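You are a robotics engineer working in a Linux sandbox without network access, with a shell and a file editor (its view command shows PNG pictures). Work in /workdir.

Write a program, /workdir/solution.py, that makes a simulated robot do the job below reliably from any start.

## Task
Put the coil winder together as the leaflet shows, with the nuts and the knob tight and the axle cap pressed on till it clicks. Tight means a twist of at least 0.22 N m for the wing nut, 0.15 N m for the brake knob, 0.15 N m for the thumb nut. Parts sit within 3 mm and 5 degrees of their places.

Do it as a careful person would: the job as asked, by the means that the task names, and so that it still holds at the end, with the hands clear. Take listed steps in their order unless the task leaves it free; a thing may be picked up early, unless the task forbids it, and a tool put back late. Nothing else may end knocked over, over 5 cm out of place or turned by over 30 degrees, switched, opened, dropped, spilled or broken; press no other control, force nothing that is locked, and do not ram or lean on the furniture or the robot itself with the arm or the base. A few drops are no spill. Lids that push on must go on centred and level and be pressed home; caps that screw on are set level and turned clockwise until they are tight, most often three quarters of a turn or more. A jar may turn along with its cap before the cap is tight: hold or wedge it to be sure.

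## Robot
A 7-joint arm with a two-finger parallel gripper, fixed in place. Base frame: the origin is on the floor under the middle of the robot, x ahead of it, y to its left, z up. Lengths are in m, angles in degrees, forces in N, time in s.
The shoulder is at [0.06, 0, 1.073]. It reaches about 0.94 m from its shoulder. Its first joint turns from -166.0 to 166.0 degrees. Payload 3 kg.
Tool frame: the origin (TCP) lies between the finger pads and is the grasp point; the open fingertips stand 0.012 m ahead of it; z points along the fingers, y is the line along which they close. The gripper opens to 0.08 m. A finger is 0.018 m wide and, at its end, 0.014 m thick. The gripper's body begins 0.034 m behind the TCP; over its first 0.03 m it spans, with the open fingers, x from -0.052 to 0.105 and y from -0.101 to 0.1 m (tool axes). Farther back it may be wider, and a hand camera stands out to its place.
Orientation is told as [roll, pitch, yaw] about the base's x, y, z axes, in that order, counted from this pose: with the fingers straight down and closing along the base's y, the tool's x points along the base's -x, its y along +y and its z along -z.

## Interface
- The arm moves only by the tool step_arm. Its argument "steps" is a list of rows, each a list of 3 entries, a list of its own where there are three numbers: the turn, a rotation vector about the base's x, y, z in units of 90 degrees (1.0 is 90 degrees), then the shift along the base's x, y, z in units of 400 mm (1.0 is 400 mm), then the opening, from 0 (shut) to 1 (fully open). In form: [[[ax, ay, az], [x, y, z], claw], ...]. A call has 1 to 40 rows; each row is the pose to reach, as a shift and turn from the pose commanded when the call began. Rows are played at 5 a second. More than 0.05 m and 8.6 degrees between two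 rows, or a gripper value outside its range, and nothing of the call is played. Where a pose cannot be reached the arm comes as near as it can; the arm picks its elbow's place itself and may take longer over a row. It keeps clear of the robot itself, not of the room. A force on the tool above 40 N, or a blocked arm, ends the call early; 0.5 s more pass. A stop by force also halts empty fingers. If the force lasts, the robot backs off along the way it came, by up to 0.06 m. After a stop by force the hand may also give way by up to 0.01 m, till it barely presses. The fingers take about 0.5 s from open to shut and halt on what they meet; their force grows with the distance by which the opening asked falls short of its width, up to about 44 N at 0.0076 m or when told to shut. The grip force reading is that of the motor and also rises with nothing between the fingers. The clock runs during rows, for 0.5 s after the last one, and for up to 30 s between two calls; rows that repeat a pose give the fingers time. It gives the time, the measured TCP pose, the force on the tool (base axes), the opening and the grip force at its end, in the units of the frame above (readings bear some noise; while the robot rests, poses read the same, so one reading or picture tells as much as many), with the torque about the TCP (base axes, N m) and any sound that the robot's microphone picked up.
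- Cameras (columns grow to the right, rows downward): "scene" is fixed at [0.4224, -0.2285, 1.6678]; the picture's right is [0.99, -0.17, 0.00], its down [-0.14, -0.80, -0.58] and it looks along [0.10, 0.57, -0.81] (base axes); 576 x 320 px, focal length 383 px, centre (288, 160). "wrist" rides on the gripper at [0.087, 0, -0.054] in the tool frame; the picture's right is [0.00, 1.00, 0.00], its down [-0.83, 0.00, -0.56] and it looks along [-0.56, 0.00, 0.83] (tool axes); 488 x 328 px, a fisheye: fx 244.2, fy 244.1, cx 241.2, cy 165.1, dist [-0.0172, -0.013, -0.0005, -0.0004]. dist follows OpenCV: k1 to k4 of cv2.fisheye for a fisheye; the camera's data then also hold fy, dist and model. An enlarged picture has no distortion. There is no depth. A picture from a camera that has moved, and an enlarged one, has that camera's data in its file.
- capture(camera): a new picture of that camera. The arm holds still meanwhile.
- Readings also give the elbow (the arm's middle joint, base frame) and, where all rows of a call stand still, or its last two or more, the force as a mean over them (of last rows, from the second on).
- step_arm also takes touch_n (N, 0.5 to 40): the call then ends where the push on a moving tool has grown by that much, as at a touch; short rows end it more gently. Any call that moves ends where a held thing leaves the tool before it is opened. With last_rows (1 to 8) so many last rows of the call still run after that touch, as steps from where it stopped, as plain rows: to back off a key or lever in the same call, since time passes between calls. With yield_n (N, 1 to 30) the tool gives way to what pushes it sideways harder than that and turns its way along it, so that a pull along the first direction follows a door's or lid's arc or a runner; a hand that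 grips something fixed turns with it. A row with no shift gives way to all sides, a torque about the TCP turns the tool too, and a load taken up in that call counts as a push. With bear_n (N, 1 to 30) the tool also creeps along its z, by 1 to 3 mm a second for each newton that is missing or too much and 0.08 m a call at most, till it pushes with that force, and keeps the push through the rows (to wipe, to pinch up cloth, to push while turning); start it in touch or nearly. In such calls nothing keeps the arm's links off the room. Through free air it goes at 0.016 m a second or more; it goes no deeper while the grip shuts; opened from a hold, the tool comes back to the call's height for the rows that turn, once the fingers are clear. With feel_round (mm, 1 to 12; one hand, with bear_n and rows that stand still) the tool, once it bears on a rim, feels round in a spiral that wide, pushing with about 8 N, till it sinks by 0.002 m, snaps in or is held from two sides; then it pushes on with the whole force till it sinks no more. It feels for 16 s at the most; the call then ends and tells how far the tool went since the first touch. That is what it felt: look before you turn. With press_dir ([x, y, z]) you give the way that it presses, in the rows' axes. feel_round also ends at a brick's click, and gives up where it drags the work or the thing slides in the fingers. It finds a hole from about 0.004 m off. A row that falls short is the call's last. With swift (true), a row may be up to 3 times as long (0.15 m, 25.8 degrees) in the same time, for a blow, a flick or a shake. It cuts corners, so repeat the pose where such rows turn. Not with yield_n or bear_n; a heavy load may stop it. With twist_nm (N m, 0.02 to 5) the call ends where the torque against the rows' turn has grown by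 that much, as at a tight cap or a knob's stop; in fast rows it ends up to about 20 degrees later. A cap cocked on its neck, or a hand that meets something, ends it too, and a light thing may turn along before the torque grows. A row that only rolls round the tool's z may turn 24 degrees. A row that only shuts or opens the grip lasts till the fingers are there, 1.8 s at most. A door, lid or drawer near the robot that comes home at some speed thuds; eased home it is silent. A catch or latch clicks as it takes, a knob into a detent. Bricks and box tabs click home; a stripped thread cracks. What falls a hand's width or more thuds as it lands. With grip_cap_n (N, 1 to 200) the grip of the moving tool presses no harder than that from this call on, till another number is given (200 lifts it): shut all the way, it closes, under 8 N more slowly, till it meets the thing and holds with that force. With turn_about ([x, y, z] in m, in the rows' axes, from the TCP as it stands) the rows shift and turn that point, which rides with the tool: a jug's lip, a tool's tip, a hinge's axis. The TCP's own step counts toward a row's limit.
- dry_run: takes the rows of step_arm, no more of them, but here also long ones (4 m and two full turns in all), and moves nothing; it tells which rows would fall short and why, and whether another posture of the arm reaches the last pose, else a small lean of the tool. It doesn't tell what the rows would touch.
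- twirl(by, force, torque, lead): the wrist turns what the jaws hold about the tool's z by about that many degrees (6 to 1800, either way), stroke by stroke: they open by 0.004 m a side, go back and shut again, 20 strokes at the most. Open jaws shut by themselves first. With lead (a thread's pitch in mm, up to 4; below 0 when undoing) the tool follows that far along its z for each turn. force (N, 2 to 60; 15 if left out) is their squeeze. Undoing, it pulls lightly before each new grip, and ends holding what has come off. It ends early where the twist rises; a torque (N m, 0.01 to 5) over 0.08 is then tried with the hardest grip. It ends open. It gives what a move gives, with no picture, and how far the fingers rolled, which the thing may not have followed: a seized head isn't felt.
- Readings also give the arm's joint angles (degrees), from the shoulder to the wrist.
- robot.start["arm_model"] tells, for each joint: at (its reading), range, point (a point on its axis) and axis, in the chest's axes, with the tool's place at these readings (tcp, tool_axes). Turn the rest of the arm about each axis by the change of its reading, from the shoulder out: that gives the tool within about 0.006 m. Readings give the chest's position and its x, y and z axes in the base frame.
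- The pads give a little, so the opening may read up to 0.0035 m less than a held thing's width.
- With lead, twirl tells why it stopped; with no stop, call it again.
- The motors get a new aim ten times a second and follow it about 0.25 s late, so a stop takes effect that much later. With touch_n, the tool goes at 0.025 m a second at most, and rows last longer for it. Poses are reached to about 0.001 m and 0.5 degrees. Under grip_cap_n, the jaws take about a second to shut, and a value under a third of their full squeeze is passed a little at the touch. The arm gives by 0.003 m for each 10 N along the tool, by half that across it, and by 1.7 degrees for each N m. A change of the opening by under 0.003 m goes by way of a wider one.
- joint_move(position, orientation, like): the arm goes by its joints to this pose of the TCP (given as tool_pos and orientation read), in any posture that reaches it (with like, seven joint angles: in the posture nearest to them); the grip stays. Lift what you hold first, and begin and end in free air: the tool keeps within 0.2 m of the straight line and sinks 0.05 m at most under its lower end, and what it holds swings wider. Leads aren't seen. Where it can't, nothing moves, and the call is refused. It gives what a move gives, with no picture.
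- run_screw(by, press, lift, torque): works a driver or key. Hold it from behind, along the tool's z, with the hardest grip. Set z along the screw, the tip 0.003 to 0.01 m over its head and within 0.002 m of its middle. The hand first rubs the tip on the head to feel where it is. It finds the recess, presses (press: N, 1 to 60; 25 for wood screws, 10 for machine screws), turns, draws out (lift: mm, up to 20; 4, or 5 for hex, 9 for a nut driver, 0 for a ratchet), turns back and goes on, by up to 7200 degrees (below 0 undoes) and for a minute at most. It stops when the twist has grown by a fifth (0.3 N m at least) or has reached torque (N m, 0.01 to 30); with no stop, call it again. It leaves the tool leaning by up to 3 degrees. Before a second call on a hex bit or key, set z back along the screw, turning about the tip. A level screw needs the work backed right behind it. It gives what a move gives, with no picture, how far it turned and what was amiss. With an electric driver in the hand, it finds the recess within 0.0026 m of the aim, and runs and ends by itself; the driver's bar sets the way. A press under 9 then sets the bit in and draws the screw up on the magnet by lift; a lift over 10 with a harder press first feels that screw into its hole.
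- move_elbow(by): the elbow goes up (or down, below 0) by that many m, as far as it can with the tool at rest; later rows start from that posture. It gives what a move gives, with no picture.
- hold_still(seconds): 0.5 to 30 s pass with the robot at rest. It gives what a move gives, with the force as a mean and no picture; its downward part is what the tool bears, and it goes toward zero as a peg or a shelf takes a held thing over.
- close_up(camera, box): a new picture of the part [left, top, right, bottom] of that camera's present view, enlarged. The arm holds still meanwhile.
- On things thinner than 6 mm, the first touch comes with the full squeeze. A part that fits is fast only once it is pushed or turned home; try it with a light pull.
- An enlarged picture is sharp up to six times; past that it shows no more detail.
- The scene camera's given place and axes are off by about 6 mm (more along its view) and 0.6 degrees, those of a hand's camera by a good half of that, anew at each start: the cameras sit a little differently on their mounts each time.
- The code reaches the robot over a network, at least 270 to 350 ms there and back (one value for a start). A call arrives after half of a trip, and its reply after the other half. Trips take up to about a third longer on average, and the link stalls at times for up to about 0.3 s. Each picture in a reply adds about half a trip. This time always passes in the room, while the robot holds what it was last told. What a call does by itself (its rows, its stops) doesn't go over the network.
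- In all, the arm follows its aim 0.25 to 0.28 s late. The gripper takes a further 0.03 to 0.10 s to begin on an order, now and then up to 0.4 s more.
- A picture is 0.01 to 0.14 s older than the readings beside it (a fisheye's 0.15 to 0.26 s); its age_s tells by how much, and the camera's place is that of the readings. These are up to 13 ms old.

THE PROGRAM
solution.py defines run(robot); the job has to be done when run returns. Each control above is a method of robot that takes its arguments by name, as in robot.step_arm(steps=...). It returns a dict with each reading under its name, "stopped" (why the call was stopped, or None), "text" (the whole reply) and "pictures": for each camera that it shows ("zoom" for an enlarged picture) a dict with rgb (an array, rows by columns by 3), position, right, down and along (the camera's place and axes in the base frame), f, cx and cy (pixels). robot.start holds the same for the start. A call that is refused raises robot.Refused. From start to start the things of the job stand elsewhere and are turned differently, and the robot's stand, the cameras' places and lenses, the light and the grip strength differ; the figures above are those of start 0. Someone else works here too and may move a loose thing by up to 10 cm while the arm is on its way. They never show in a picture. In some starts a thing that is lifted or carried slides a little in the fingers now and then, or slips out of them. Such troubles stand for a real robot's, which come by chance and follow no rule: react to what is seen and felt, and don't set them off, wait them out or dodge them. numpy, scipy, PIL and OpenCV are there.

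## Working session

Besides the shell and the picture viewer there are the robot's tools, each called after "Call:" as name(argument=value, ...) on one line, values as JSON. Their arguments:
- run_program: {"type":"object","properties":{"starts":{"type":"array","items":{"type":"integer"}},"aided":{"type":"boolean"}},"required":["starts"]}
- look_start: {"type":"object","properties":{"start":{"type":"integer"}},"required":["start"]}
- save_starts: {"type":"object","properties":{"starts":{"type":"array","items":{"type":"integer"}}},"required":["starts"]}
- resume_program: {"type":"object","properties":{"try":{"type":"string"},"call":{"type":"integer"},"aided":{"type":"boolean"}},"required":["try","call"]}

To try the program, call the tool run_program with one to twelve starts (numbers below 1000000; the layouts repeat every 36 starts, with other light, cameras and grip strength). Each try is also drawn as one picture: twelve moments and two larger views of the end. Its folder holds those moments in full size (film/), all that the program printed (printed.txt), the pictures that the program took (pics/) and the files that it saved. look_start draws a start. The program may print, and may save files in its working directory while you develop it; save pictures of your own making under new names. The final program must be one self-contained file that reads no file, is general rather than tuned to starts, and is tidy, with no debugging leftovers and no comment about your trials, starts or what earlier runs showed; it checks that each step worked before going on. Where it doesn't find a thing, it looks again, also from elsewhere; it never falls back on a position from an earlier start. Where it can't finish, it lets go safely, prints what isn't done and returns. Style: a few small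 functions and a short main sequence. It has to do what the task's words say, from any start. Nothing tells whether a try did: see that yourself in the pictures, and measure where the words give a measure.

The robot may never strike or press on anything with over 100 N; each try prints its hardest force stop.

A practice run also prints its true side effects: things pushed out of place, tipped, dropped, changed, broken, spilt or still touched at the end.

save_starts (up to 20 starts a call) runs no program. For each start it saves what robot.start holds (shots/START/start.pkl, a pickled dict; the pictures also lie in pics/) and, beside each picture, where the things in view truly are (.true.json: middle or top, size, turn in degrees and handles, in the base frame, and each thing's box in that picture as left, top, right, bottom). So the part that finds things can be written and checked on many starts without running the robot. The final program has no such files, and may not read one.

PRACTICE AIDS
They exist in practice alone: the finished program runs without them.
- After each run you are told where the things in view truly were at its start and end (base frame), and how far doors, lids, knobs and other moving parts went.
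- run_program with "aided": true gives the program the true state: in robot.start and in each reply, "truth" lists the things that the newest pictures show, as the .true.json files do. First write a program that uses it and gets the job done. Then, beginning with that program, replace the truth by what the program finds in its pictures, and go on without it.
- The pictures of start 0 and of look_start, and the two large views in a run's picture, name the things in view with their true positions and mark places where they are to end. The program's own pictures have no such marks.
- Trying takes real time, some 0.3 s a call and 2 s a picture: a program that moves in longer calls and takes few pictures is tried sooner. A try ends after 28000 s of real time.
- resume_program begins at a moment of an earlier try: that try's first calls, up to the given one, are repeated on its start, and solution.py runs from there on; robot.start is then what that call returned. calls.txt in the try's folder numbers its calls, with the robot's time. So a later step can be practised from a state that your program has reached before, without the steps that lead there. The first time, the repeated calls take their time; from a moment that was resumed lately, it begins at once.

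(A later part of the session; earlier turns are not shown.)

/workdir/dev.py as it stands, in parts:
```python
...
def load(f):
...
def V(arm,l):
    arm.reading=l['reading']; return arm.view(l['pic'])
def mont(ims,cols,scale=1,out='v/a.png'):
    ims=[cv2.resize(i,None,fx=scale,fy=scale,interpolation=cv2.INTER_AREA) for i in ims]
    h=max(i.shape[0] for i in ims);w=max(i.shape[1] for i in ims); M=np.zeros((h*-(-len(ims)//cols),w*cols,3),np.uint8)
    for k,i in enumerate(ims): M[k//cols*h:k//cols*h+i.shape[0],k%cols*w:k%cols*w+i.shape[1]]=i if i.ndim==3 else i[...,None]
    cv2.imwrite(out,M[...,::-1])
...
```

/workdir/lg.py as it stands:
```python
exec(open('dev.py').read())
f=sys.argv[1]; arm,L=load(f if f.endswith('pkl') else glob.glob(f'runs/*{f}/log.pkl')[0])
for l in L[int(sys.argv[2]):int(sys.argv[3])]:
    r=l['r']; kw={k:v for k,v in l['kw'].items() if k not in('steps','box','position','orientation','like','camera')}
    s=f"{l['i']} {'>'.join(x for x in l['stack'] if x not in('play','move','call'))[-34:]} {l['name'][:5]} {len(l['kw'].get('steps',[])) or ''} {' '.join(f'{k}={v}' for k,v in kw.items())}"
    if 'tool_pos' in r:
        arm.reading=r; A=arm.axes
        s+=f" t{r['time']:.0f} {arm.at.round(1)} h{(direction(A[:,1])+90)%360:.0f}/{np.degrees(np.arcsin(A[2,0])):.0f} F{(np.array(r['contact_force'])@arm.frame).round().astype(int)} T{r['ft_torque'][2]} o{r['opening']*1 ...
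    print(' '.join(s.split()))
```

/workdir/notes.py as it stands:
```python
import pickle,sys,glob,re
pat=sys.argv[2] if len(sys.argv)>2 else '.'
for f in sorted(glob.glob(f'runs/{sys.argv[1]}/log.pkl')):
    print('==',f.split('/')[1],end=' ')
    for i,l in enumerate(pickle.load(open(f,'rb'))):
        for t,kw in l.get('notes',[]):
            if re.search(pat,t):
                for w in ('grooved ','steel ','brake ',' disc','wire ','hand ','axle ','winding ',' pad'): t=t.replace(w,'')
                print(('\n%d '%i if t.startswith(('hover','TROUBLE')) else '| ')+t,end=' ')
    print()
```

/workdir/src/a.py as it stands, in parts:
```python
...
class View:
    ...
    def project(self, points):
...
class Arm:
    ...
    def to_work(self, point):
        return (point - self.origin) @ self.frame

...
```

View /workdir/v/a.png

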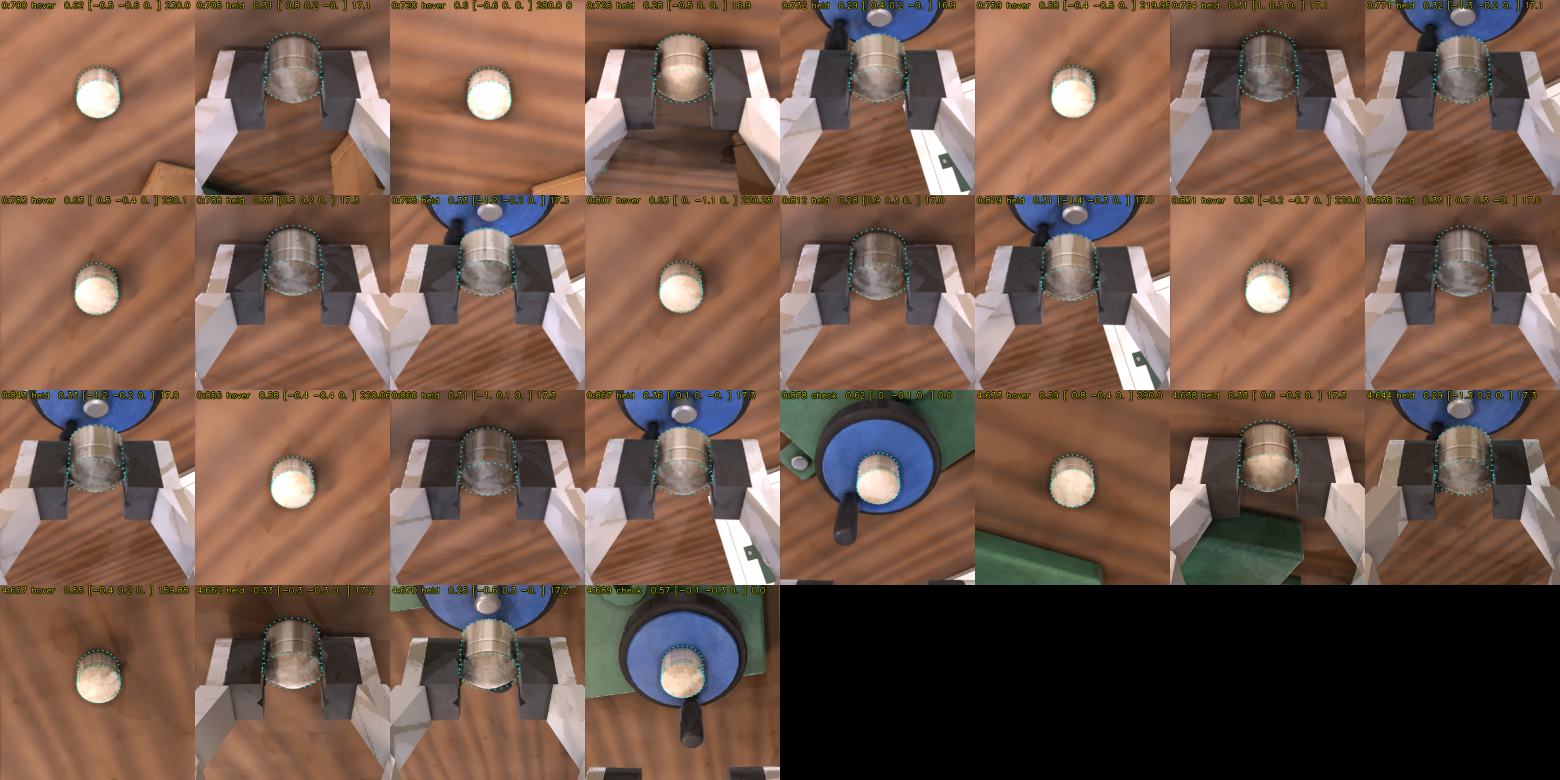

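```bash
cd /workdir && cat > /tmp/q.py <<'E'
exec(open('dev.py').read())
ims=[]
for s,i0,P in ((1,101,(315,-200,10)),(2,119,(20,-20,20))):
    arm,L=load(f'runs/017_start{s}/log.pkl')
    for l in [l for l in L[i0:] if 'pic' in l][:3]:
        v=V(arm,l); u=np.clip(v.project(np.array(P,float)),0,488).astype(int); h=50 if s==1 else 244
        ims.append(cv2.resize(np.pad(v.rgb,((300,300),(300,300),(0,0)))[u[1]+300-h:u[1]+300+h,u[0]+300-h:u[0]+300+h],(420,420),interpolation=cv2.INTER_CUBIC))
    T={tuple(arm.to_work(1000*np.array(t['centre'])).round().tolist()) for l in L[i0:i0+200] for t in l['r'].get('truth') or [] if t['name']=='grooved roller'}
    print(T)
mont(ims,3)
E
python3 /tmp/q.py
```

```text
{(315.0, -198.0, 11.0), (-104.0, -182.0, 6.0), (302.0, 206.0, 6.0), (317.0, -199.0, 11.0), (15.0, 82.0, 6.0), (-46.0, -154.0, 6.0)}
{(95.0, -110.0, 31.0), (95.0, -108.0, 6.0), (-16.0, 10.0, 38.0), (-14.0, 10.0, 50.0), (120.0, -130.0, 11.0), (-15.0, 10.0, 22.0), (95.0, -110.0, 49.0), (415.0, -56.0, 6.0), (-15.0, 10.0, 31.0), (97.0, -184.0, 6.0), (-30.0, -10.0, 22.0), (121.0, -128.0, 11.0)}
```

View /workdir/v/a.png

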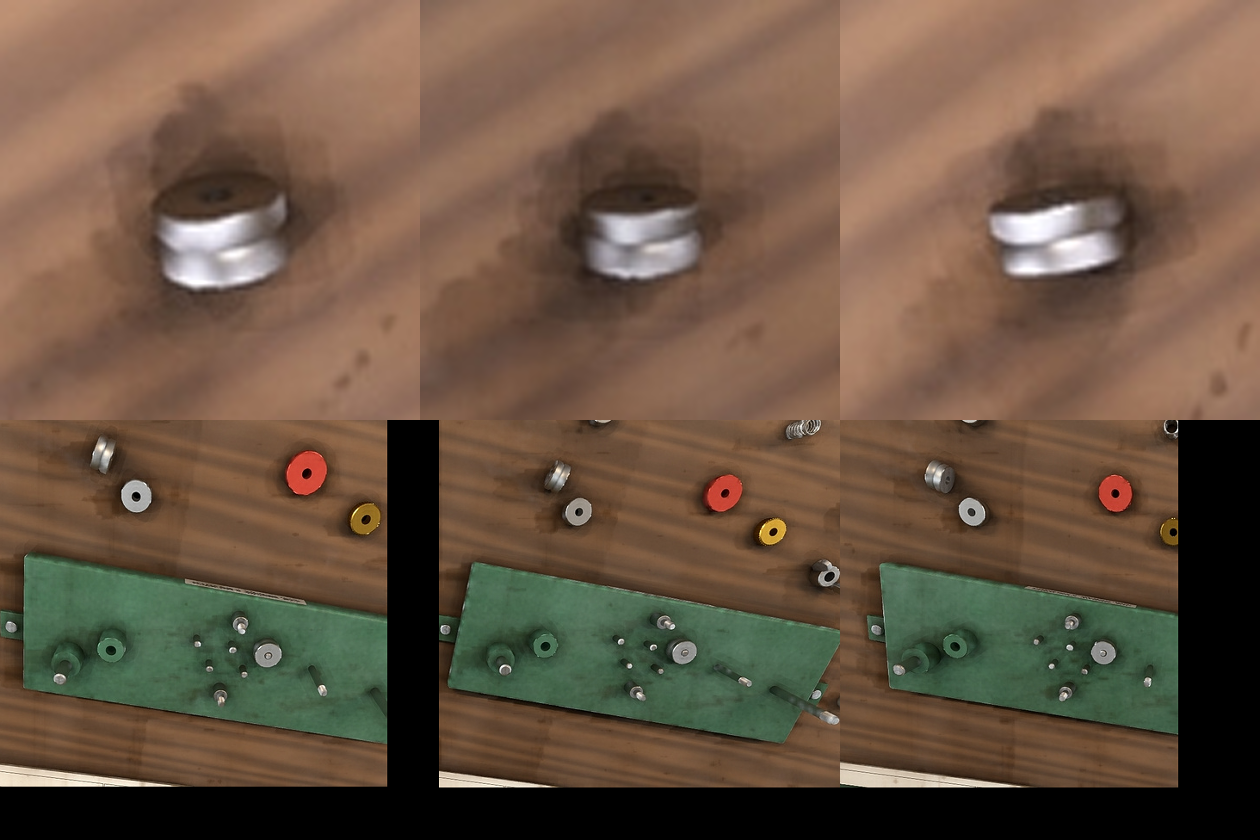

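```bash
cd /workdir && python3 notes.py 017_start5 'TROU|drag|cork|stray' | cut -c1-300 | sed -n 2,5p; python3 notes.py 017_start7 'TROU|drag|cover|stray' | cut -c1-200 | head -4; python3 notes.py 017_start3 'thumb' | cut -c1-300|tail -2; python3 notes.py 017_start10 'TROU|stray|cover|down' | cut -c1-330;  python3 notes.py '017_start15' 'TROU|stray|down|drag|wing' | cut -c1-420; python3 notes.py '017_start0' 'TROU|stray|drag' | cut -c1-320|head -4; python3 - <<'E'
import pickle
L=pickle.load(open('/workdir/runs/017_start5/log.pkl','rb'))
for i,l in enumerate(L):
    t=l['r'].get('text','')
    if 'out of reach' in t: print(i,l['stack'][1:],l['r']['joint angles'],t[t.index('out of reach')+45:][:110].split('\n')[0])
E
python3 lg.py 017_start3 825 830 | cut -c1-170
```

```text
95 TROUBLE roller the fingers did not get hold of it [-125.8 -96.3 17.3] 
544 hover cork 0.59 [-0.8 -0.3 0. ] 350 -7.0 
545 TROUBLE cork the arm did not get through: out of reach [252.4 224.9 103.1] 
547 TROUBLE cork there is no free way [250.8 224.7 128.7] 
== 017_start7 
198 hover roller cover 0.75 [ 0. -0.3 0. ] 310 -12.12 | drag roller cover [355.1 174.6 0. ] [ 40. -69.3 0. ] 
208 TROUBLE roller cover there is no free way [364.8 45. 325.7] 
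214 TROUBLE roller cover there is no free way [335. -10.6 325.8] 
798 TROUBLE thumb nut it turns without getting tight [ -0.2 -33.4 53.1] | stray thumb nut 0.43 [ -0.1 -33.9 36.9] [0. 0. 1.] 
824 hover thumb nut 0.45 [0.2 0.2 0. ] 251.82 8 
== 017_start10 | down roller [-260. -110. 0.] 8.1 [-0.4 -0. 0. ] 
220 hover roller cover 0.84 [-0.1 -0.4 0. ] 304.5 0 | held roller cover 0.66 [0.1 0. 0. ] 58.4 
228 TROUBLE roller cover it slipped out of the fingers [ 0.3 0.2 72.1] 
243 hover roller cover 0.29 [-3.7 -0.1 0. ] 330 -7.0 | drag roller cover [105.4 -63.1 0. ] [-47.6 -27.5 0. ] 
261 hover roller cover 0.33 [ 2.3 -5.1 0. ] 287.0 0 | held roller cover 0.14 [ 0.6 -0.1 0. ] 58.7 | held roller cover 0.16 [0.1 1.1 0. ] 58.7 
271 TROUBLE roller cover it has slid in the fingers [-0.8 0.6 71.7] | down roller cover [-210. -120. 0.] 0.1 [-0.5 -0.2 0.1] 
282 hover roller cover 0.8 [ 0.3 -0.9 0. ] 299.94 0 | held roller cover 0.69 [0.3 0. 0. ] 58.1 | held roller cover 0.62 [0.1 0. 0. ] 58.1 | check roller cover 0.59 [0. 0.3 0. ] 0.0 
843 TROUBLE thumb nut it turns without getting tight [ 0.1 -34.2 53.5] 
850 TROUBLE thumb nut it is not where it was seen [ 92.2 -120.9 104.8] | stray thumb nut 0.49 [ -0.4 -34.8 38.1] [0. 0. 1.] 
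2020 TROUBLE thumb nut it turns without getting tight [ -0. -33.7 52. ] | stray thumb nut 0.42 [ -0.3 -33.6 36.5] [0. 0. 1.] 
== 017_start15 
122 TROUBLE roller it slipped out of the fingers [-26.8 -20.3 61. ] 
157 TROUBLE roller the fingers did not get hold of it [392.7 22. 17.6] | down spring [-280. 0. 0.] 29.8 [ 0.1 -0.3 -0.2] 
853 hover wing nut 0.51 [-0.2 0.5 0. ] 4.5 0 | down wing nut [-340. -200. 0.] 0.0 [-0.1 0.2 -0.1] 
870 hover wing nut 0.43 [-1.1 0.5 0. ] 290.04 0 | held wing nut 0.19 [-0.4 0.1 0. ] 17.2 
878 TROUBLE wing nut it slipped out of the fingers [-256.8 -112.8 149.4] 
890 hover wing nut 0.57 [ 0.5 -0.2 0. ] 353.5 0 | held wing nut 0.54 [0.2 0.1 0. ] 17.5 | held wing nut 0.45 [0. 0.1 0. ] 17.5 | check wing nut 0.41 [ 0.2 -0.4 0. ] 141.0 
1002 TROUBLE cap it has slid in the fingers [134.6 27.3 88.9] | down cap [260. 60. 0.] 0.0 [ 0.6 -0.1 -0.1] 
== 017_start0 
124 TROUBLE roller it has slid in the fingers [-15.4 9.6 61.2] 
666 TROUBLE wheel it slipped out of the fingers [290.2 39.9 39. ] 
708 TROUBLE cap it slipped out of the fingers [-73.1 -37.2 152.2] 
545 ['fetch', 'drag', 'approach', 'move', 'play'] [21.4, 75.3, -1.3, 31.4, 10.1, 69.1, -106.8] n: row 2 (row 2: the arm is stretched; short by 0.001 m and 6.0 degrees)
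555 ['free_hand', 'let_go', 'move', 'play'] [20.6, 67.9, 0.9, 29.1, 7.5, 78.6, -104.9] n: row 2 (row 2: the arm is stretched; short by 0.008 m and 0.0 degrees)
825 carry_out>fetch>grip>approach step_ 1 t1100 [ 0.4 -33.7 124. ] h252/8 F[0 0 1] T0.01 o35.6 q40,131,28
826 carry_out>fetch>grip>feel step_ 16 touch_n=5 t1104 [ 0.7 -33.3 53. ] h252/8 F[0 0 0] T-0.02 o35.6 q33,129,34
827 carry_out>fetch>grip>fingers step_ 2 grip_cap_n=20 t1106 [ 0.3 -33.2 53.1] h252/8 F[-1 0 0] T0.03 o21.7 q33,129,34
828 step_ 10 t1109 [ -0.3 -33.3 240.6] h252/8 F[0 0 1] T0.0 o31.5 q45,128,17
```

```bash
cd /workdir; ls; wc -l src/*; cat mk.sh; cat src/a.py
```

```text
c1.py
c2.py
data
dev.py
dump.py
geo.py
heard.py
lg.py
mk.sh
mont.py
notes.py
old
pics
res.py
runs
shots
show.py
solution.py
src
st.py
start0
t1.py
t2.py
t3.py
t4.py
t5.py
t6.py
t7.py
t8.py
v
xlib.py
  263 src/a.py
  367 src/b.py
  170 src/c.py
  428 src/d.py
   43 src/rec.py
 1271 total
cat src/[a-e].py src/rec.py > solution.py; python3 -c "import ast;ast.parse(open('solution.py').read())"; date
"""Puts the coil winder together.

Lengths are in mm and angles in degrees. Once the winder's plate is found, places are given in
its frame: the origin lies on the table between the cover studs, x runs along the plate toward
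the hand wheel, y points away from the robot and z up.
"""
from dataclasses import dataclass, replace
from functools import cached_property
from itertools import product

import cv2
import numpy as np
from scipy.optimize import least_squares
from scipy.spatial.transform import Rotation

UP = np.array([0.0, 0.0, 1.0])
SHOULDER = np.array([60.0, 0.0, 1073.0])
TABLE_HEIGHT = 740.0
FINGERTIP = 12.4
FINGERS_DOWN = np.diag([-1.0, 1.0, -1.0])
ROLL_RANGE = 150
CAMERA_AT = np.array([87.0, 0.0, -54.0])
CAMERA_AXES = np.array([[0, 1, 0], [-0.8269, 0, -0.5623], [-0.5623, 0, 0.8269]]).T
PLATE_TOP = 16.0
PLATE_MIDDLE = np.array([-1.0, 4.0, 0.0])
PLATE_SIZE = (354.0, 120.0)


class Trouble(Exception):
    """A step has not worked."""


class Missing(Exception):
    """Something that the job needs cannot be found."""


def spin(axis, degrees):
    return Rotation.from_euler(axis, degrees, degrees=True).as_matrix()


def toward(degrees):
    """Level unit vectors that point in the given directions."""
    angle = np.radians(degrees)
    return np.stack([np.cos(angle), np.sin(angle), 0 * angle], -1)


def direction(vector):
    return np.degrees(np.arctan2(vector[1], vector[0]))


def spread(vector):
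    return np.hypot(vector[..., 0], vector[..., 1])


def at_height(point, z):
    return np.array([point[0], point[1], z], float)


def grid(middle, half_x, half_y, step):
    x, y = np.meshgrid(*(step * np.arange(-(half // step), half // step + 1) for half in (half_x, half_y)))
    return middle + np.dstack([x, y, 0 * x])


@dataclass(eq=False)
class Pose:
    """A pose of the tool: the camera's side of the hand faces heading, tilt raises that side and bank rocks it."""
    at: np.ndarray
    heading: float
    tilt: float = 0.0
    bank: float = 0.0

    @cached_property
    def axes(self):
        return spin("ZYX", (self.heading, -self.tilt, 180 + self.bank))

    def raised(self, by):
        return replace(self, at=self.at + by * UP)

    def level(self, z):
        return replace(self, at=at_height(self.at, z))


class View:
    """A picture with the place and the axes of its camera."""

    def __init__(self, picture, at, axes):
        self.picture, self.rgb = picture, picture["rgb"]
        self.focal, self.centre = picture["f"], np.array([picture["cx"], picture["cy"]]) - 0.5
        self.fisheye = picture["dist"] if picture.get("model") == "fisheye" else None
        self.at, self.axes = at, axes
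        self.fields = {}

    def project(self, points):
        ray = (points - self.at) @ self.axes
        if self.fisheye is None:
            scale = 1 / np.maximum(ray[..., 2], 1e-3)
        else:
            angle = np.minimum(np.arctan2(spread(ray), ray[..., 2]), 1.5)
            scale = angle * np.polyval([*self.fisheye[::-1], 1], angle ** 2) / (spread(ray) + 1e-9)
        return ray[..., :2] * scale[..., None] * self.focal + self.centre

    def sample(self, image, points):
        """The image's values at a two-dimensional array of points; zero outside the picture."""
        return cv2.remap(image, self.project(points).astype(np.float32), None, cv2.INTER_LINEAR)

    def edges(self, blur):
        """Edges as vectors of twice their angle, each near unit length at its crest."""
        if blur not in self.fields:
            image = cv2.GaussianBlur(np.log(self.rgb.astype(np.float32) + 25), (0, 0), blur)
            gx, gy = (cv2.Scharr(image, -1, *order) * blur / 32 for order in ((1, 0), (0, 1)))
            near = cv2.getStructuringElement(cv2.MORPH_ELLIPSE, (2 * int(2 * blur + 0.5) + 1,) * 2)
            strength = cv2.dilate((gx * gx + gy * gy).sum(2), near) + 0.05 ** 2
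            self.fields[blur] = np.dstack([(gy * gy - gx * gx).sum(2), -2 * (gx * gy).sum(2)]) / strength[..., None]
        return self.fields[blur]


class Arm:
    """The robot, addressed in the work frame."""

    def __init__(self, robot):
        self.robot = robot
        self.lens = robot.capture(camera="wrist")["pictures"]["wrist"]
        self.origin, self.frame = TABLE_HEIGHT * UP, np.eye(3)
        self.mount_at, self.mount_axes = CAMERA_AT, CAMERA_AXES
        self.reading = robot.hold_still(seconds=0.5)
        self.aim_at, self.aim_axes, self.aim_opening = self.at, self.axes, 80.0
        self.adrift = True
        self.held = None

    @property
    def at(self):
        return self.to_work(1000 * np.array(self.reading["tool_pos"]))

    @property
    def axes(self):
        return self.frame.T @ spin("xyz", self.reading["orientation"]) @ FINGERS_DOWN

    @property
    def aim(self):
        heading, dip, bank = Rotation.from_matrix(self.aim_axes * [1, -1, -1]).as_euler("ZYX", degrees=True)
        return Pose(self.aim_at, heading, -dip, bank)

    @property
    def opening(self):
        return 1000 * self.reading["opening"]

    @property
    def shoulder(self):
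        return self.to_work(SHOULDER)

    def to_work(self, point):
        return (point - self.origin) @ self.frame

    def move_frame(self, origin, yaw):
        """Takes the given place and turn as the new work frame."""
        turn = spin("z", yaw)
        self.aim_at, self.aim_axes = (self.aim_at - origin) @ turn, turn.T @ self.aim_axes
        self.origin, self.frame = self.origin + self.frame @ origin, self.frame @ turn

    def bearing(self, point):
        return direction(point - self.shoulder)

    def roll(self, pose):
        """How far the wrist is rolled from the middle of its range."""
        return (pose.heading - self.bearing(pose.at) - 45) % 360 - 180

    def reaches(self, pose, leeway=0):
        along = pose.axes[:, 2]
        wrist = pose.at - 207 * along - self.shoulder
        stretch = np.hypot(np.linalg.norm(wrist - along * (wrist @ along)) - 88, wrist @ along)
        return 205 - leeway < stretch < 712 + leeway and abs(self.roll(pose)) <= ROLL_RANGE + leeway

    def drawn_in(self, pose):
        """The pose brought to the strip in front of the plate's middle, where the hand can turn freely."""
        at = np.clip(pose.at, [-np.inf, -100, 0], [np.inf, -10, np.inf])
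        return replace(pose, at=at - max(spread(at - self.shoulder) - 620, 0) * toward(self.bearing(at)))

    def path(self, start, end, pace=40.0):
        """Poses along a straight line, with the wrist rolling within its range."""
        swing = (self.bearing(end.at) - self.bearing(start.at) + 180) % 360 - 180
        angles = np.array([start.heading, start.tilt, start.bank])
        turn = np.array([self.roll(end) - self.roll(start) + swing, end.tilt - start.tilt, end.bank - start.bank])
        count = int(max(np.linalg.norm(end.at - start.at) / pace, np.linalg.norm(turn) / 7.5)) + 1
        return [Pose(start.at + share * (end.at - start.at), *(angles + share * turn)) for share in np.arange(1, count + 1) / count]

    def play(self, poses, **options):
        """Goes through the poses, one a row; tells whether it came to their end."""
        for first in range(0, len(poses), 40):
            batch, start = poses[first:first + 40], self.aim_at
            steps = [[list(self.frame @ Rotation.from_matrix(pose.axes @ self.aim_axes.T).as_rotvec() / (np.pi / 2)),
                      list(self.frame @ (pose.at - start) / 400), min(1.0, self.aim_opening / 80)] for pose in batch]
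            self.reading = self.robot.step_arm(steps=steps, **options)
            self.aim_at, self.aim_axes = batch[-1].at, batch[-1].axes
            reason = self.reading["stopped"] or ""
            if "row's line" in reason:
                line = self.aim_at - start
                self.aim_at = start + line * ((self.at - start) @ line) / max(line @ line, 1e-9)
                return False
            if reason or "out of reach" in self.reading["text"] or "bear_n" in options:
                self.aim_at, self.aim_axes, self.adrift = self.at, self.axes, True
                if "left the tool" in reason:
                    raise Trouble("it slipped out of the fingers")
                return False
        return True

    def move(self, pose, pace=40.0):
        if not self.play(self.path(self.aim, pose, pace)):
            raise Trouble(f"the arm did not get through: {self.reading['stopped'] or 'out of reach'}")

    def feel(self, pose, pace, force=5):
        """Moves till the pose is reached or something is touched; gives the way that is left."""
        self.play(self.path(self.aim, pose, pace) + [pose], touch_n=force)
        return np.linalg.norm(self.aim_at - pose.at)

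    def fingers(self, opening, force=200):
        self.aim_opening = opening
        self.play([self.aim] * 2, grip_cap_n=force)

    def anchor(self):
        """Sets the robot's own aim anew after a stop, and swings a strayed elbow back upright."""
        aim = self.aim
        position = (self.origin + self.frame @ aim.at) / 1000
        turn = Rotation.from_matrix(self.frame @ aim.axes @ FINGERS_DOWN).as_euler("xyz", degrees=True)
        swing = self.reading["joint angles"][2]
        for back in [swing / 4] * 3 if abs(swing) > 60 else [0] * self.adrift:
            like = self.reading["joint angles"] + back * np.array([1.0, 0, -1, 0, 0, 0, 0])
            try:
                self.reading = self.robot.joint_move(position=list(position), orientation=list(turn), like=list(like))
            except self.robot.Refused:
                return
            self.aim_axes, self.adrift = aim.axes, False

    def settle(self):
        self.reading = self.robot.hold_still(seconds=0.5)

    def view(self, picture):
        return View(picture, self.at + self.axes @ self.mount_at, self.axes @ self.mount_axes)

    def look(self, point=None, width=None):
        """A picture from the resting hand: the whole view, or about width across around the point."""
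        self.settle()
        if point is None:
            return self.view(self.robot.capture(camera="wrist")["pictures"]["wrist"])
        whole = self.view(self.lens)
        size = np.array(whole.rgb.shape[1::-1])
        half = np.clip(whole.focal * np.arctan(width / 2 / np.linalg.norm(point - whole.at)), 36, 150)
        middle = np.clip(whole.project(point), half, size - half)
        box = [int(round(edge)) for edge in (*(middle - half), *(middle + half))]
        return self.view(self.robot.close_up(camera="wrist", box=box)["pictures"]["zoom"])

    def scene(self):
        picture = self.robot.capture(camera="scene")["pictures"]["scene"]
        axes = np.array([picture["right"], picture["down"], picture["along"]]).T
        return View(picture, self.to_work(1000 * np.array(picture["position"])), self.frame.T @ axes)

    def outlook(self, point, aside=0):
        """The pose from which the camera looks outward and down at the point, shifted aside if asked."""
        outward, distance, height = self.bearing(point), spread(point - self.shoulder), 380
        stand = np.clip(distance - (60 if aside else 150), 300, 640)
        tilt = np.clip(22 - np.degrees(np.arctan2(distance - stand, height)), -20, 30)
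        eye = self.shoulder + stand * toward(outward + np.degrees(aside / stand))
        pose = Pose(at_height(eye, height), outward + 180, tilt)
        return replace(pose, at=pose.at - pose.axes @ CAMERA_AT)
```

```bash
cd /workdir; cat src/b.py
```

```text
@dataclass(frozen=True)
class Drum:
    """An upright cylinder; without a bottom, just a circle."""
    radius: float
    top: float
    bottom: float = None
    x: float = 0.0
    y: float = 0.0

    @property
    def tip(self):
        return np.array([self.x, self.y, self.top], float)

    def outline(self, eye):
        """Rows of a point and a tangent along the edges that are seen from eye."""
        facing = direction(eye - self.tip)
        turn = np.linspace(-180, 180, 4 * int(np.sqrt(self.radius) * 2.5), endpoint=False)
        rim = np.c_[self.tip + self.radius * toward(facing + turn), toward(facing + turn + 90)]
        if self.bottom is None:
            return rim
        near, drop = np.abs(turn) < 90, np.r_[UP * (self.top - self.bottom), 0, 0, 0]
        count = int(2.5 * np.sqrt(drop[2]) * spread(eye - self.tip) / np.linalg.norm(eye - self.tip))
        sides = [np.r_[self.tip + self.radius * toward(facing + side), UP] - drop * (i + 0.5) / count
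                 for side in (-90, 90) for i in range(count)]
        return np.vstack([rim[near | (eye[2] > self.top)], (rim - drop)[near | (eye[2] < self.bottom)], *sides])


@dataclass(frozen=True)
class Line:
    """Straight edges through the given corners."""
    corners: tuple

    def outline(self, eye):
        corners, rows = np.array(self.corners, float), []
        for start, edge in zip(corners, np.diff(corners, axis=0)):
            length = np.linalg.norm(edge)
            count = int(1.5 * np.sqrt(length))
            rows += [np.r_[start + edge * (i + 0.5) / count, edge / length] for i in range(count)]
        return np.array(rows)


def outline(view, shapes, at, axes):
    rows = np.vstack([shape.outline((view.at - at) @ axes) for shape in shapes])
    return at + rows[:, :3] @ axes.T, rows[:, 3:] @ axes.T


def match(view, shapes, at, axes, shifts, blur):
    """How well the shapes' edges agree with the picture at each shift, from -1 to 1."""
    points, tangents = outline(view, shapes, at, axes)
    along = (view.project(points + 0.1 * tangents) - view.project(points)) @ [1, 1j]
    doubled = np.exp(2j * np.angle(along))
    seen = view.sample(view.edges(blur), points + shifts[:, None])
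    return (seen[..., 0] @ doubled.real + seen[..., 1] @ doubled.imag) / len(points)


def locate(view, shapes, at, span, turns=(np.eye(3),)):
    """Score, place and axes of the shapes' best match within span of at, at the same height."""
    pixel = np.linalg.norm(at - view.at) / view.focal
    step = max(pixel, span / 14)
    while True:
        blur = float(np.clip(round(0.7 * step / pixel), 1, 6))
        shifts = grid(0, span, span, step).reshape(-1, 3)
        scores = np.array([match(view, shapes, at, axes, shifts, blur) for axes in turns])
        turn, shift = np.unravel_index(scores.argmax(), scores.shape)
        at = at + shifts[shift]
        if step < 0.5 * pixel:
            return scores.max(), at, turns[turn]
        span, step = 1.4 * step, step / 3


ROLLER_PINS = [Drum(3, 29.5, 16, x, y) for x, y in ((-30, -10.25), (-15, 10.25), (0, -10.25), (15, 10.25), (30, -10.25))]
COVER_STUDS = [Drum(3, 44, 16, 0, y) for y in (-34, 34)]
BRAKE_STUD = Drum(3, 58.4, 16, -74, 0)
SPOOL_STUD = Drum(4, 81.2, 16, -137, 12)
BUSHING = Drum(11, 36.3, 16, 98, 4)
AXLE = Drum(5, 60, 16, 133, 24)
PIN_TIPS = [Drum(3, 28.5, None, pin.x, pin.y) for pin in ROLLER_PINS]
STUD_SHOULDERS = [Drum(5.5, 28.5, None, stud.x, stud.y) for stud in COVER_STUDS]
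LANDMARKS = [*PIN_TIPS, replace(BUSHING, radius=4.2, bottom=None), replace(AXLE, top=59.2, bottom=None)]


@dataclass(frozen=True, eq=False)
class Kind:
    """A sort of part. Its origin is the middle of its foot."""
    name: str
    colour: str
    body: Drum
    marks: tuple
    period: int = 0
    stands_at: float = 0.0

    @property
    def shapes(self):
        return self.marks if self is COVER else (self.body, *self.marks)

    @property
    def extent(self):
        return {COVER: 50, WING_NUT: 21, MANDREL: 28}.get(self, self.body.radius)

    @property
    def middle(self):
        return UP * (self.body.top + self.body.bottom) / 2


@dataclass(eq=False)
class Part:
    kind: Kind
    at: np.ndarray
    axes: np.ndarray
    score: float = 0.0
    evidence: float = 0.0

    @property
    def face(self):
        return self.at + self.axes @ self.kind.body.tip

    @property
    def middle(self):
        return self.at + self.axes @ self.kind.middle

    @property
    def upright(self):
        return self.axes[2, 2] > 0.99

    def rim(self):
        return self.face + 0.8 * self.kind.body.radius * toward(np.arange(0.0, 360, 15)) @ self.axes.T


def ring(radius, z, y=0.0):
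    return Drum(radius, z, None, 0, y)


COVER_EDGE = ((26, 43), (26, 20), (29.5, 20), (29.5, -20), (26, -20), (26, -43), (-26, -43))
COVER_MARKS = (*(Line([(s * x, s * y, 8) for x, y in COVER_EDGE]) for s in (-1, 1)), ring(3.5, 8, -34), ring(3.5, 8, 34))
WINGS = tuple(Line([(11.5 * s, y, 18), (17 * s, y, 20), (21 * s, y, 15)]) for s in (-1, 1) for y in (-2, 2))
ROLLER = Kind("grooved roller", "grey", Drum(11, 11.6, 0), (ring(3.25, 12),))
COVER = Kind("roller cover", "yellow", Drum(29.5, 8, 0), COVER_MARKS, 180)
THUMB_NUT = Kind("thumb nut", "yellow", Drum(11, 8.2, 0), (ring(3.3, 9), ring(10.2, 9)))
FELT = Kind("felt pad", "red", Drum(14, 7.6, 0), (ring(3.3, 8),))
SPRING = Kind("steel spring", "grey", Drum(6, 19.3, 0.7), (ring(4.5, 19.3), Drum(6, 19.3, 10)))
KNOB = Kind("brake knob", "grey", Drum(13.8, 11.3, 0), (ring(3.3, 12),))
CORK = Kind("cork disc", "tan", Drum(23.9, 7.6, 0), (ring(4.45, 8),))
SPOOL = Kind("wire spool", "white", Drum(29, 50, 0), (ring(4.45, 50),))
WING_NUT = Kind("wing nut", "grey", Drum(9, 10.5, 0), (ring(4.25, 11.1), *WINGS, *WINGS), 180)
WHEEL = Kind("hand wheel", "blue", Drum(29, 13.3, 0), (ring(5.25, 16), ring(25.2, 15.5), Drum(4.9, 42.5, 16, 20)), 360)
CAP = Kind("axle cap", "white", Drum(9, 13, 0), ())
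MANDREL = Kind("winding mandrel", "yellow", Drum(10.6, 33.3, 18), (Drum(3.4, 123.4, 34),) * 2, stands_at=8)
KINDS = (ROLLER, COVER, THUMB_NUT, FELT, SPRING, KNOB, CORK, SPOOL, WING_NUT, WHEEL, CAP, MANDREL)


def colours(view):
    """Masks of the kit's colours, judged against the wood of the table."""
    red, green, blue = np.moveaxis(np.log(cv2.GaussianBlur(view.rgb.astype(np.float32), (0, 0), 0.8) + 10), 2, 0)
    tones = np.array([red - green, blue - green, green])
    wood = (tones[0] > 0.17) & (tones[0] < 0.5) & (tones[1] > -0.5) & (tones[1] < -0.05)
    if wood.any():
        tones -= np.median(tones[:, wood], 1)[:, None, None]
    warm, cool, light = tones
    grey = (cool - warm > 0.27) & (warm > -0.42) & (cool < 0.45)
    masks = dict(grey=grey, white=grey & (light > 0.45), yellow=cool < -0.32, red=warm > 0.25, blue=cool > 0.45,
                 tan=(cool > -0.32) & (cool < -0.07) & (light > 0.15),
                 wood=(np.hypot(warm, cool) < 0.16) & (np.abs(light) < 0.8))
    return {name: mask.astype(np.float32) for name, mask in masks.items()}


def spots(view, mask, kind, middle, span):
    """Places around middle where the mask has a patch as large as the kind's top."""
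    step, radius = 2, kind.body.radius
    places = grid(at_height(middle, kind.stands_at), span + radius, span + radius, step)
    distance = spread(grid(0, radius + 10, radius + 10, step))
    inside, around = distance < radius, (distance > radius + 4) & (distance < radius + 10)
    kernel = (inside / inside.sum() - 0.8 * around / around.sum()).astype(np.float32)
    fit = cv2.filter2D(view.sample(mask, places + kind.body.tip), -1, kernel)
    fit = cv2.GaussianBlur(fit, (0, 0), radius / 4 / step)
    peaks = (fit > 0.16) & (fit == cv2.dilate(fit, inside.astype(np.uint8)))
    return places[peaks][np.argsort(-fit[peaks])]


def refit(view, part, span):
    """The part moved by up to span, and turned a little, to where it best matches the picture."""
    kind = part.kind
    turns = [spin("z", yaw) @ part.axes for yaw in (np.arange(-5, 5.1, 0.5) if kind.period else [0])]
    score, at, axes = locate(view, kind.shapes, part.at, span, turns)
    return Part(kind, at, axes, score, (score - 0.2) * len(outline(view, kind.shapes, at, axes)[0]))


def fit_part(view, kind, at, span):
    """The best match of an upright part of that kind near the place."""
    yaws = np.arange(0, kind.period or 1, 10 if kind is WHEEL else 5)
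    _, at, axes = locate(view, kind.shapes, at, span, [spin("z", yaw) for yaw in yaws])
    return refit(view, Part(kind, at, axes), 1)


def detect(view, middle, span, hidden):
    """The parts that the picture shows around middle."""
    masks, guesses, parts = colours(view), [], []
    for kind in KINDS:
        places = [at for at in spots(view, masks[kind.colour], kind, middle, span) if not hidden(view, at)]
        guesses += [fit_part(view, kind, at, {COVER: 20, MANDREL: 12}.get(kind, 7)) for at in places[:25]]
    for guess in sorted(guesses, key=lambda part: -part.evidence):
        pixel = np.linalg.norm(guess.face - view.at) / view.focal
        apart = [np.linalg.norm(view.project(guess.face) - view.project(part.face)) * pixel
                 > 0.8 * (guess.kind.body.radius + part.kind.body.radius) for part in parts]
        if guess.score > 0.25 and all(apart):
            parts.append(guess)
    return parts


def patchiness(view, kind, places):
    """How much the picture shows a patch of the kind's colour and size at each of the places."""
    mask = colours(view)["grey" if kind is SPOOL else kind.colour]
    size = kind.body.radius * view.focal / view.at[2]
    patches = cv2.GaussianBlur(mask, (0, 0), 0.5 * size) - 0.8 * cv2.GaussianBlur(mask, (0, 0), 1.5 * size)
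    return view.sample(patches, places)


def ranked_fits(views, kind, middles, turns, blur):
    """For each of the turns, the part at the one of the middles where all the pictures show it best."""
    fits = []
    for axes in turns:
        places = middles - axes @ kind.middle
        scores = np.array([match(view, kind.shapes, places[0], axes, places - places[0], blur) for view in views])
        scores = (2 * scores.mean(0) + scores.min(0)) / 3
        fits.append(Part(kind, places[scores.argmax()], axes, scores.max(), np.inf))
    return sorted(fits, key=lambda part: -part.score)


def polish(views, part, freedom):
    """Improves the part's match by small shifts, and by small turns about the free axes."""
    around = np.array(list(product((0, -1, 1), repeat=3)))
    for step in (1.5, 1.5, 0.8, 0.8, 0.4):
        turns = [spin("xyz", 4 * step * turn) @ part.axes for turn in np.unique(around * freedom, axis=0)]
        part = ranked_fits(views, part.kind, part.middle + step * around, turns, round(step + 0.3))[0]
    return part


def fit_strays(views, kind, middles):
    """The best matches of a part that may lie anyhow, with its middle near one of those given."""
    turns = [spin("ZYZ", (way, lean, yaw - way)) for lean in range(0, 46 if kind in (COVER, WHEEL) else 106, 15)
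             for way in np.linspace(0, 360, 1 + int(20 * toward(lean)[1]), endpoint=False) for yaw in range(0, kind.period or 1, 20)]
    for guess in ranked_fits(views, kind, middles, turns, 3)[:8]:
        part = polish(views, guess, [1, 1, 1])
        way, lean = direction(part.axes[:, 2]), np.degrees(np.arccos(min(part.axes[2, 2], 1)))
        if lean < 20:
            level = polish(views, replace(part, axes=spin("z", direction(part.axes[:, 0]))), [0, 0, 1])
            yield replace(level, score=level.score + 0.04)
        if not part.upright:
            yield part if kind.period else replace(part, axes=spin("ZY", (way, lean)))


def best_rectangle(mask, places, size, yaws):
    """Fill, middle and yaw of the rectangle that best fits the mask, which is sampled at the places."""
    step, best = places[0, 1, 0] - places[0, 0, 0], (-np.inf, None, None)
    for yaw in yaws:
        beyond = (np.abs(grid(0, 260, 260, step) @ spin("z", yaw))[..., :2] - np.array(size) / 2).max(2)
        kernel = ((beyond < 0) * 1.5 - (beyond < 25) * 0.5) / (beyond < 0).sum()
        fill = cv2.filter2D(mask, -1, kernel.astype(np.float32), borderType=cv2.BORDER_REPLICATE)
        if fill.max() > best[0]:
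            best = (fill.max(), at_height(places.reshape(-1, 3)[fill.argmax()], 0), yaw)
    return best


def find_plate(arm, view):
    """Lays the work frame on the green plate, if the picture shows it."""
    places = grid(at_height(arm.shoulder, PLATE_TOP), 900, 900, 4)
    red, green, blue = np.moveaxis(view.sample(cv2.blur(view.rgb, (3, 3)), places).astype(np.float32), 2, 0)
    mask = ((green > 1.12 * red + 3) & (green > 0.95 * blue)).astype(np.float32)
    mask -= (np.minimum(red, blue) > 140) | (blue > 1.3 * green)
    fill, middle, yaw = best_rectangle(mask, places, PLATE_SIZE, range(0, 180, 2))
    if fill < 0.6:
        return False
    if toward(yaw + 90) @ (middle - arm.shoulder) < 0:
        yaw -= 180
    arm.move_frame(middle - spin("z", yaw) @ PLATE_MIDDLE, yaw)
    return True


def search_plate(arm):
    """Finds the plate roughly and brings the hand's camera over it."""
    found = find_plate(arm, arm.scene()) or find_plate(arm, arm.look())
    for bearing in (0, 45, 90, -45, -90):
        arm.move(arm.outlook(np.zeros(3) if found else arm.to_work(at_height(600 * toward(bearing), TABLE_HEIGHT))))
        above, found = found, find_plate(arm, arm.look())
        if above and found:
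            return
    raise Missing("the winder's plate is not in sight")


def shown(view, marks):
    half = len(view.rgb) / 2
    return [mark for mark in marks if np.abs(view.project(mark.tip) - half).max() < half - 25]


def sight_pins(view, span):
    """Pairs of a pin's tip and the pixel that shows it, found roughly by the pattern of their shine."""
    if len(shown(view, PIN_TIPS)) < len(PIN_TIPS):
        return []
    tips, red = np.array([pin.tip for pin in PIN_TIPS]), view.rgb[..., 0].astype(np.float32)
    blur = 2 * view.focal / np.linalg.norm(view.at - tips[2])
    shine = cv2.GaussianBlur(red, (0, 0), blur) - cv2.GaussianBlur(red, (0, 0), 2 * blur)
    places = np.vstack([tips @ spin("z", yaw) + grid(0, span, span, 1).reshape(-1, 1, 3) for yaw in range(-5, 6)])
    return list(zip(tips, view.project(places[view.sample(shine, places).min(1).argmax()])))


def sight_landmarks(view, span):
    """Pairs of a point of the plate and the pixel that shows it."""
    fits = [(mark, *locate(view, [mark], np.zeros(3), span)) for mark in shown(view, LANDMARKS)]
    return [(mark.tip, view.project(at + mark.tip)) for mark, score, at, _ in fits if score > 0.33]


def calibrate(arm):
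    """Fits the camera's mount and the plate's place to pictures of its pins from several sides; tells whether it could."""
    shots = [(arm.look(28 * UP, 150).picture, arm.at, arm.axes)]
    for x, z, side in ((0, 150, 90), (-110, 150, 180), (110, 115, 180), (0, 115, 270), (110, 115, 350), (-110, 150, 350)):
        at = np.array([x, -5.0, z])
        arm.move(Pose(at, arm.bearing(at) + side))
        for point in [28 * UP] + [(BUSHING.tip + AXLE.tip) / 2] * (x > 0):
            shots.append((arm.look(point, 125).picture, arm.at, arm.axes))

    def views(fit):
        turn, mount = spin("z", fit[8]), CAMERA_AXES @ spin("xyz", fit[3:6])
        return [View(picture, (at + axes @ (CAMERA_AT + fit[:3]) - [*fit[6:8], 0]) @ turn, turn.T @ axes @ mount)
                for picture, at, axes in shots]

    def errors(fit, sightings):
        return np.concatenate([(view.project(point) - pixel) * np.linalg.norm(point - view.at) / view.focal
                               for view, seen in zip(views(fit), sightings) for point, pixel in seen] + [0.1 * fit[3:6]])

    fit = np.zeros(9)
    for sight, span in ((sight_pins, 25), (sight_landmarks, 2.5), (sight_landmarks, 1.5)):
        sightings = [sight(view, span) for view in views(fit)]
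        result = least_squares(errors, fit, loss="soft_l1", f_scale=0.3, args=(sightings,))
        fit = result.x
    note("cal", len(result.fun), *np.percentile(np.abs(result.fun), [50, 100]))  #DEV
    if (np.abs(result.fun) < 0.6).sum() < 62:
        return False
    arm.mount_at, arm.mount_axes = CAMERA_AT + fit[:3], CAMERA_AXES @ spin("xyz", fit[3:6])
    arm.move_frame(np.array([*fit[6:8], 0]), fit[8])
    return True


@dataclass
class Leaflet:
    """The leaning card; at is the middle of the line on which it stands."""
    at: np.ndarray
    axes: np.ndarray
    HALF_WIDTH, HEIGHT, DEPTH, LEAN = 210.0, 270.0, 140.0, 0.44

    def distance(self, points):
        x, y, z = np.moveaxis((points - self.at) @ self.axes, -1, 0)
        return np.max([np.abs(x) - self.HALF_WIDTH, 0.9 * (self.LEAN * z - y), y - self.DEPTH, z - self.HEIGHT], 0)

    def hides(self, view, point):
        return self.distance(np.linspace(point, view.at, 80)).min() < 0


def find_leaflet(view):
    places = grid(np.array([0.0, 170, 0]), 450, 140, 3)
    paper = view.sample(1 - colours(view)["wood"], places)
    paper[(np.abs(places[..., 0]) < 210) & (places[..., 1] < 82)] = 0
    fill, middle, yaw = best_rectangle(paper, places, (2 * Leaflet.HALF_WIDTH + 10, 60), range(-20, 21))
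    side, up = Leaflet.HALF_WIDTH, 130
    rim = Line([(-side, Leaflet.LEAN * up, up), (-side, 0, 1), (0, 0, 1), (side, 0, 1), (side, Leaflet.LEAN * up, up)])
    _, at, axes = locate(view, [rim], middle - 30 * toward(yaw + 90), 8, [spin("z", yaw + d / 2) for d in range(-3, 4)])
    return Leaflet(at, axes)
```

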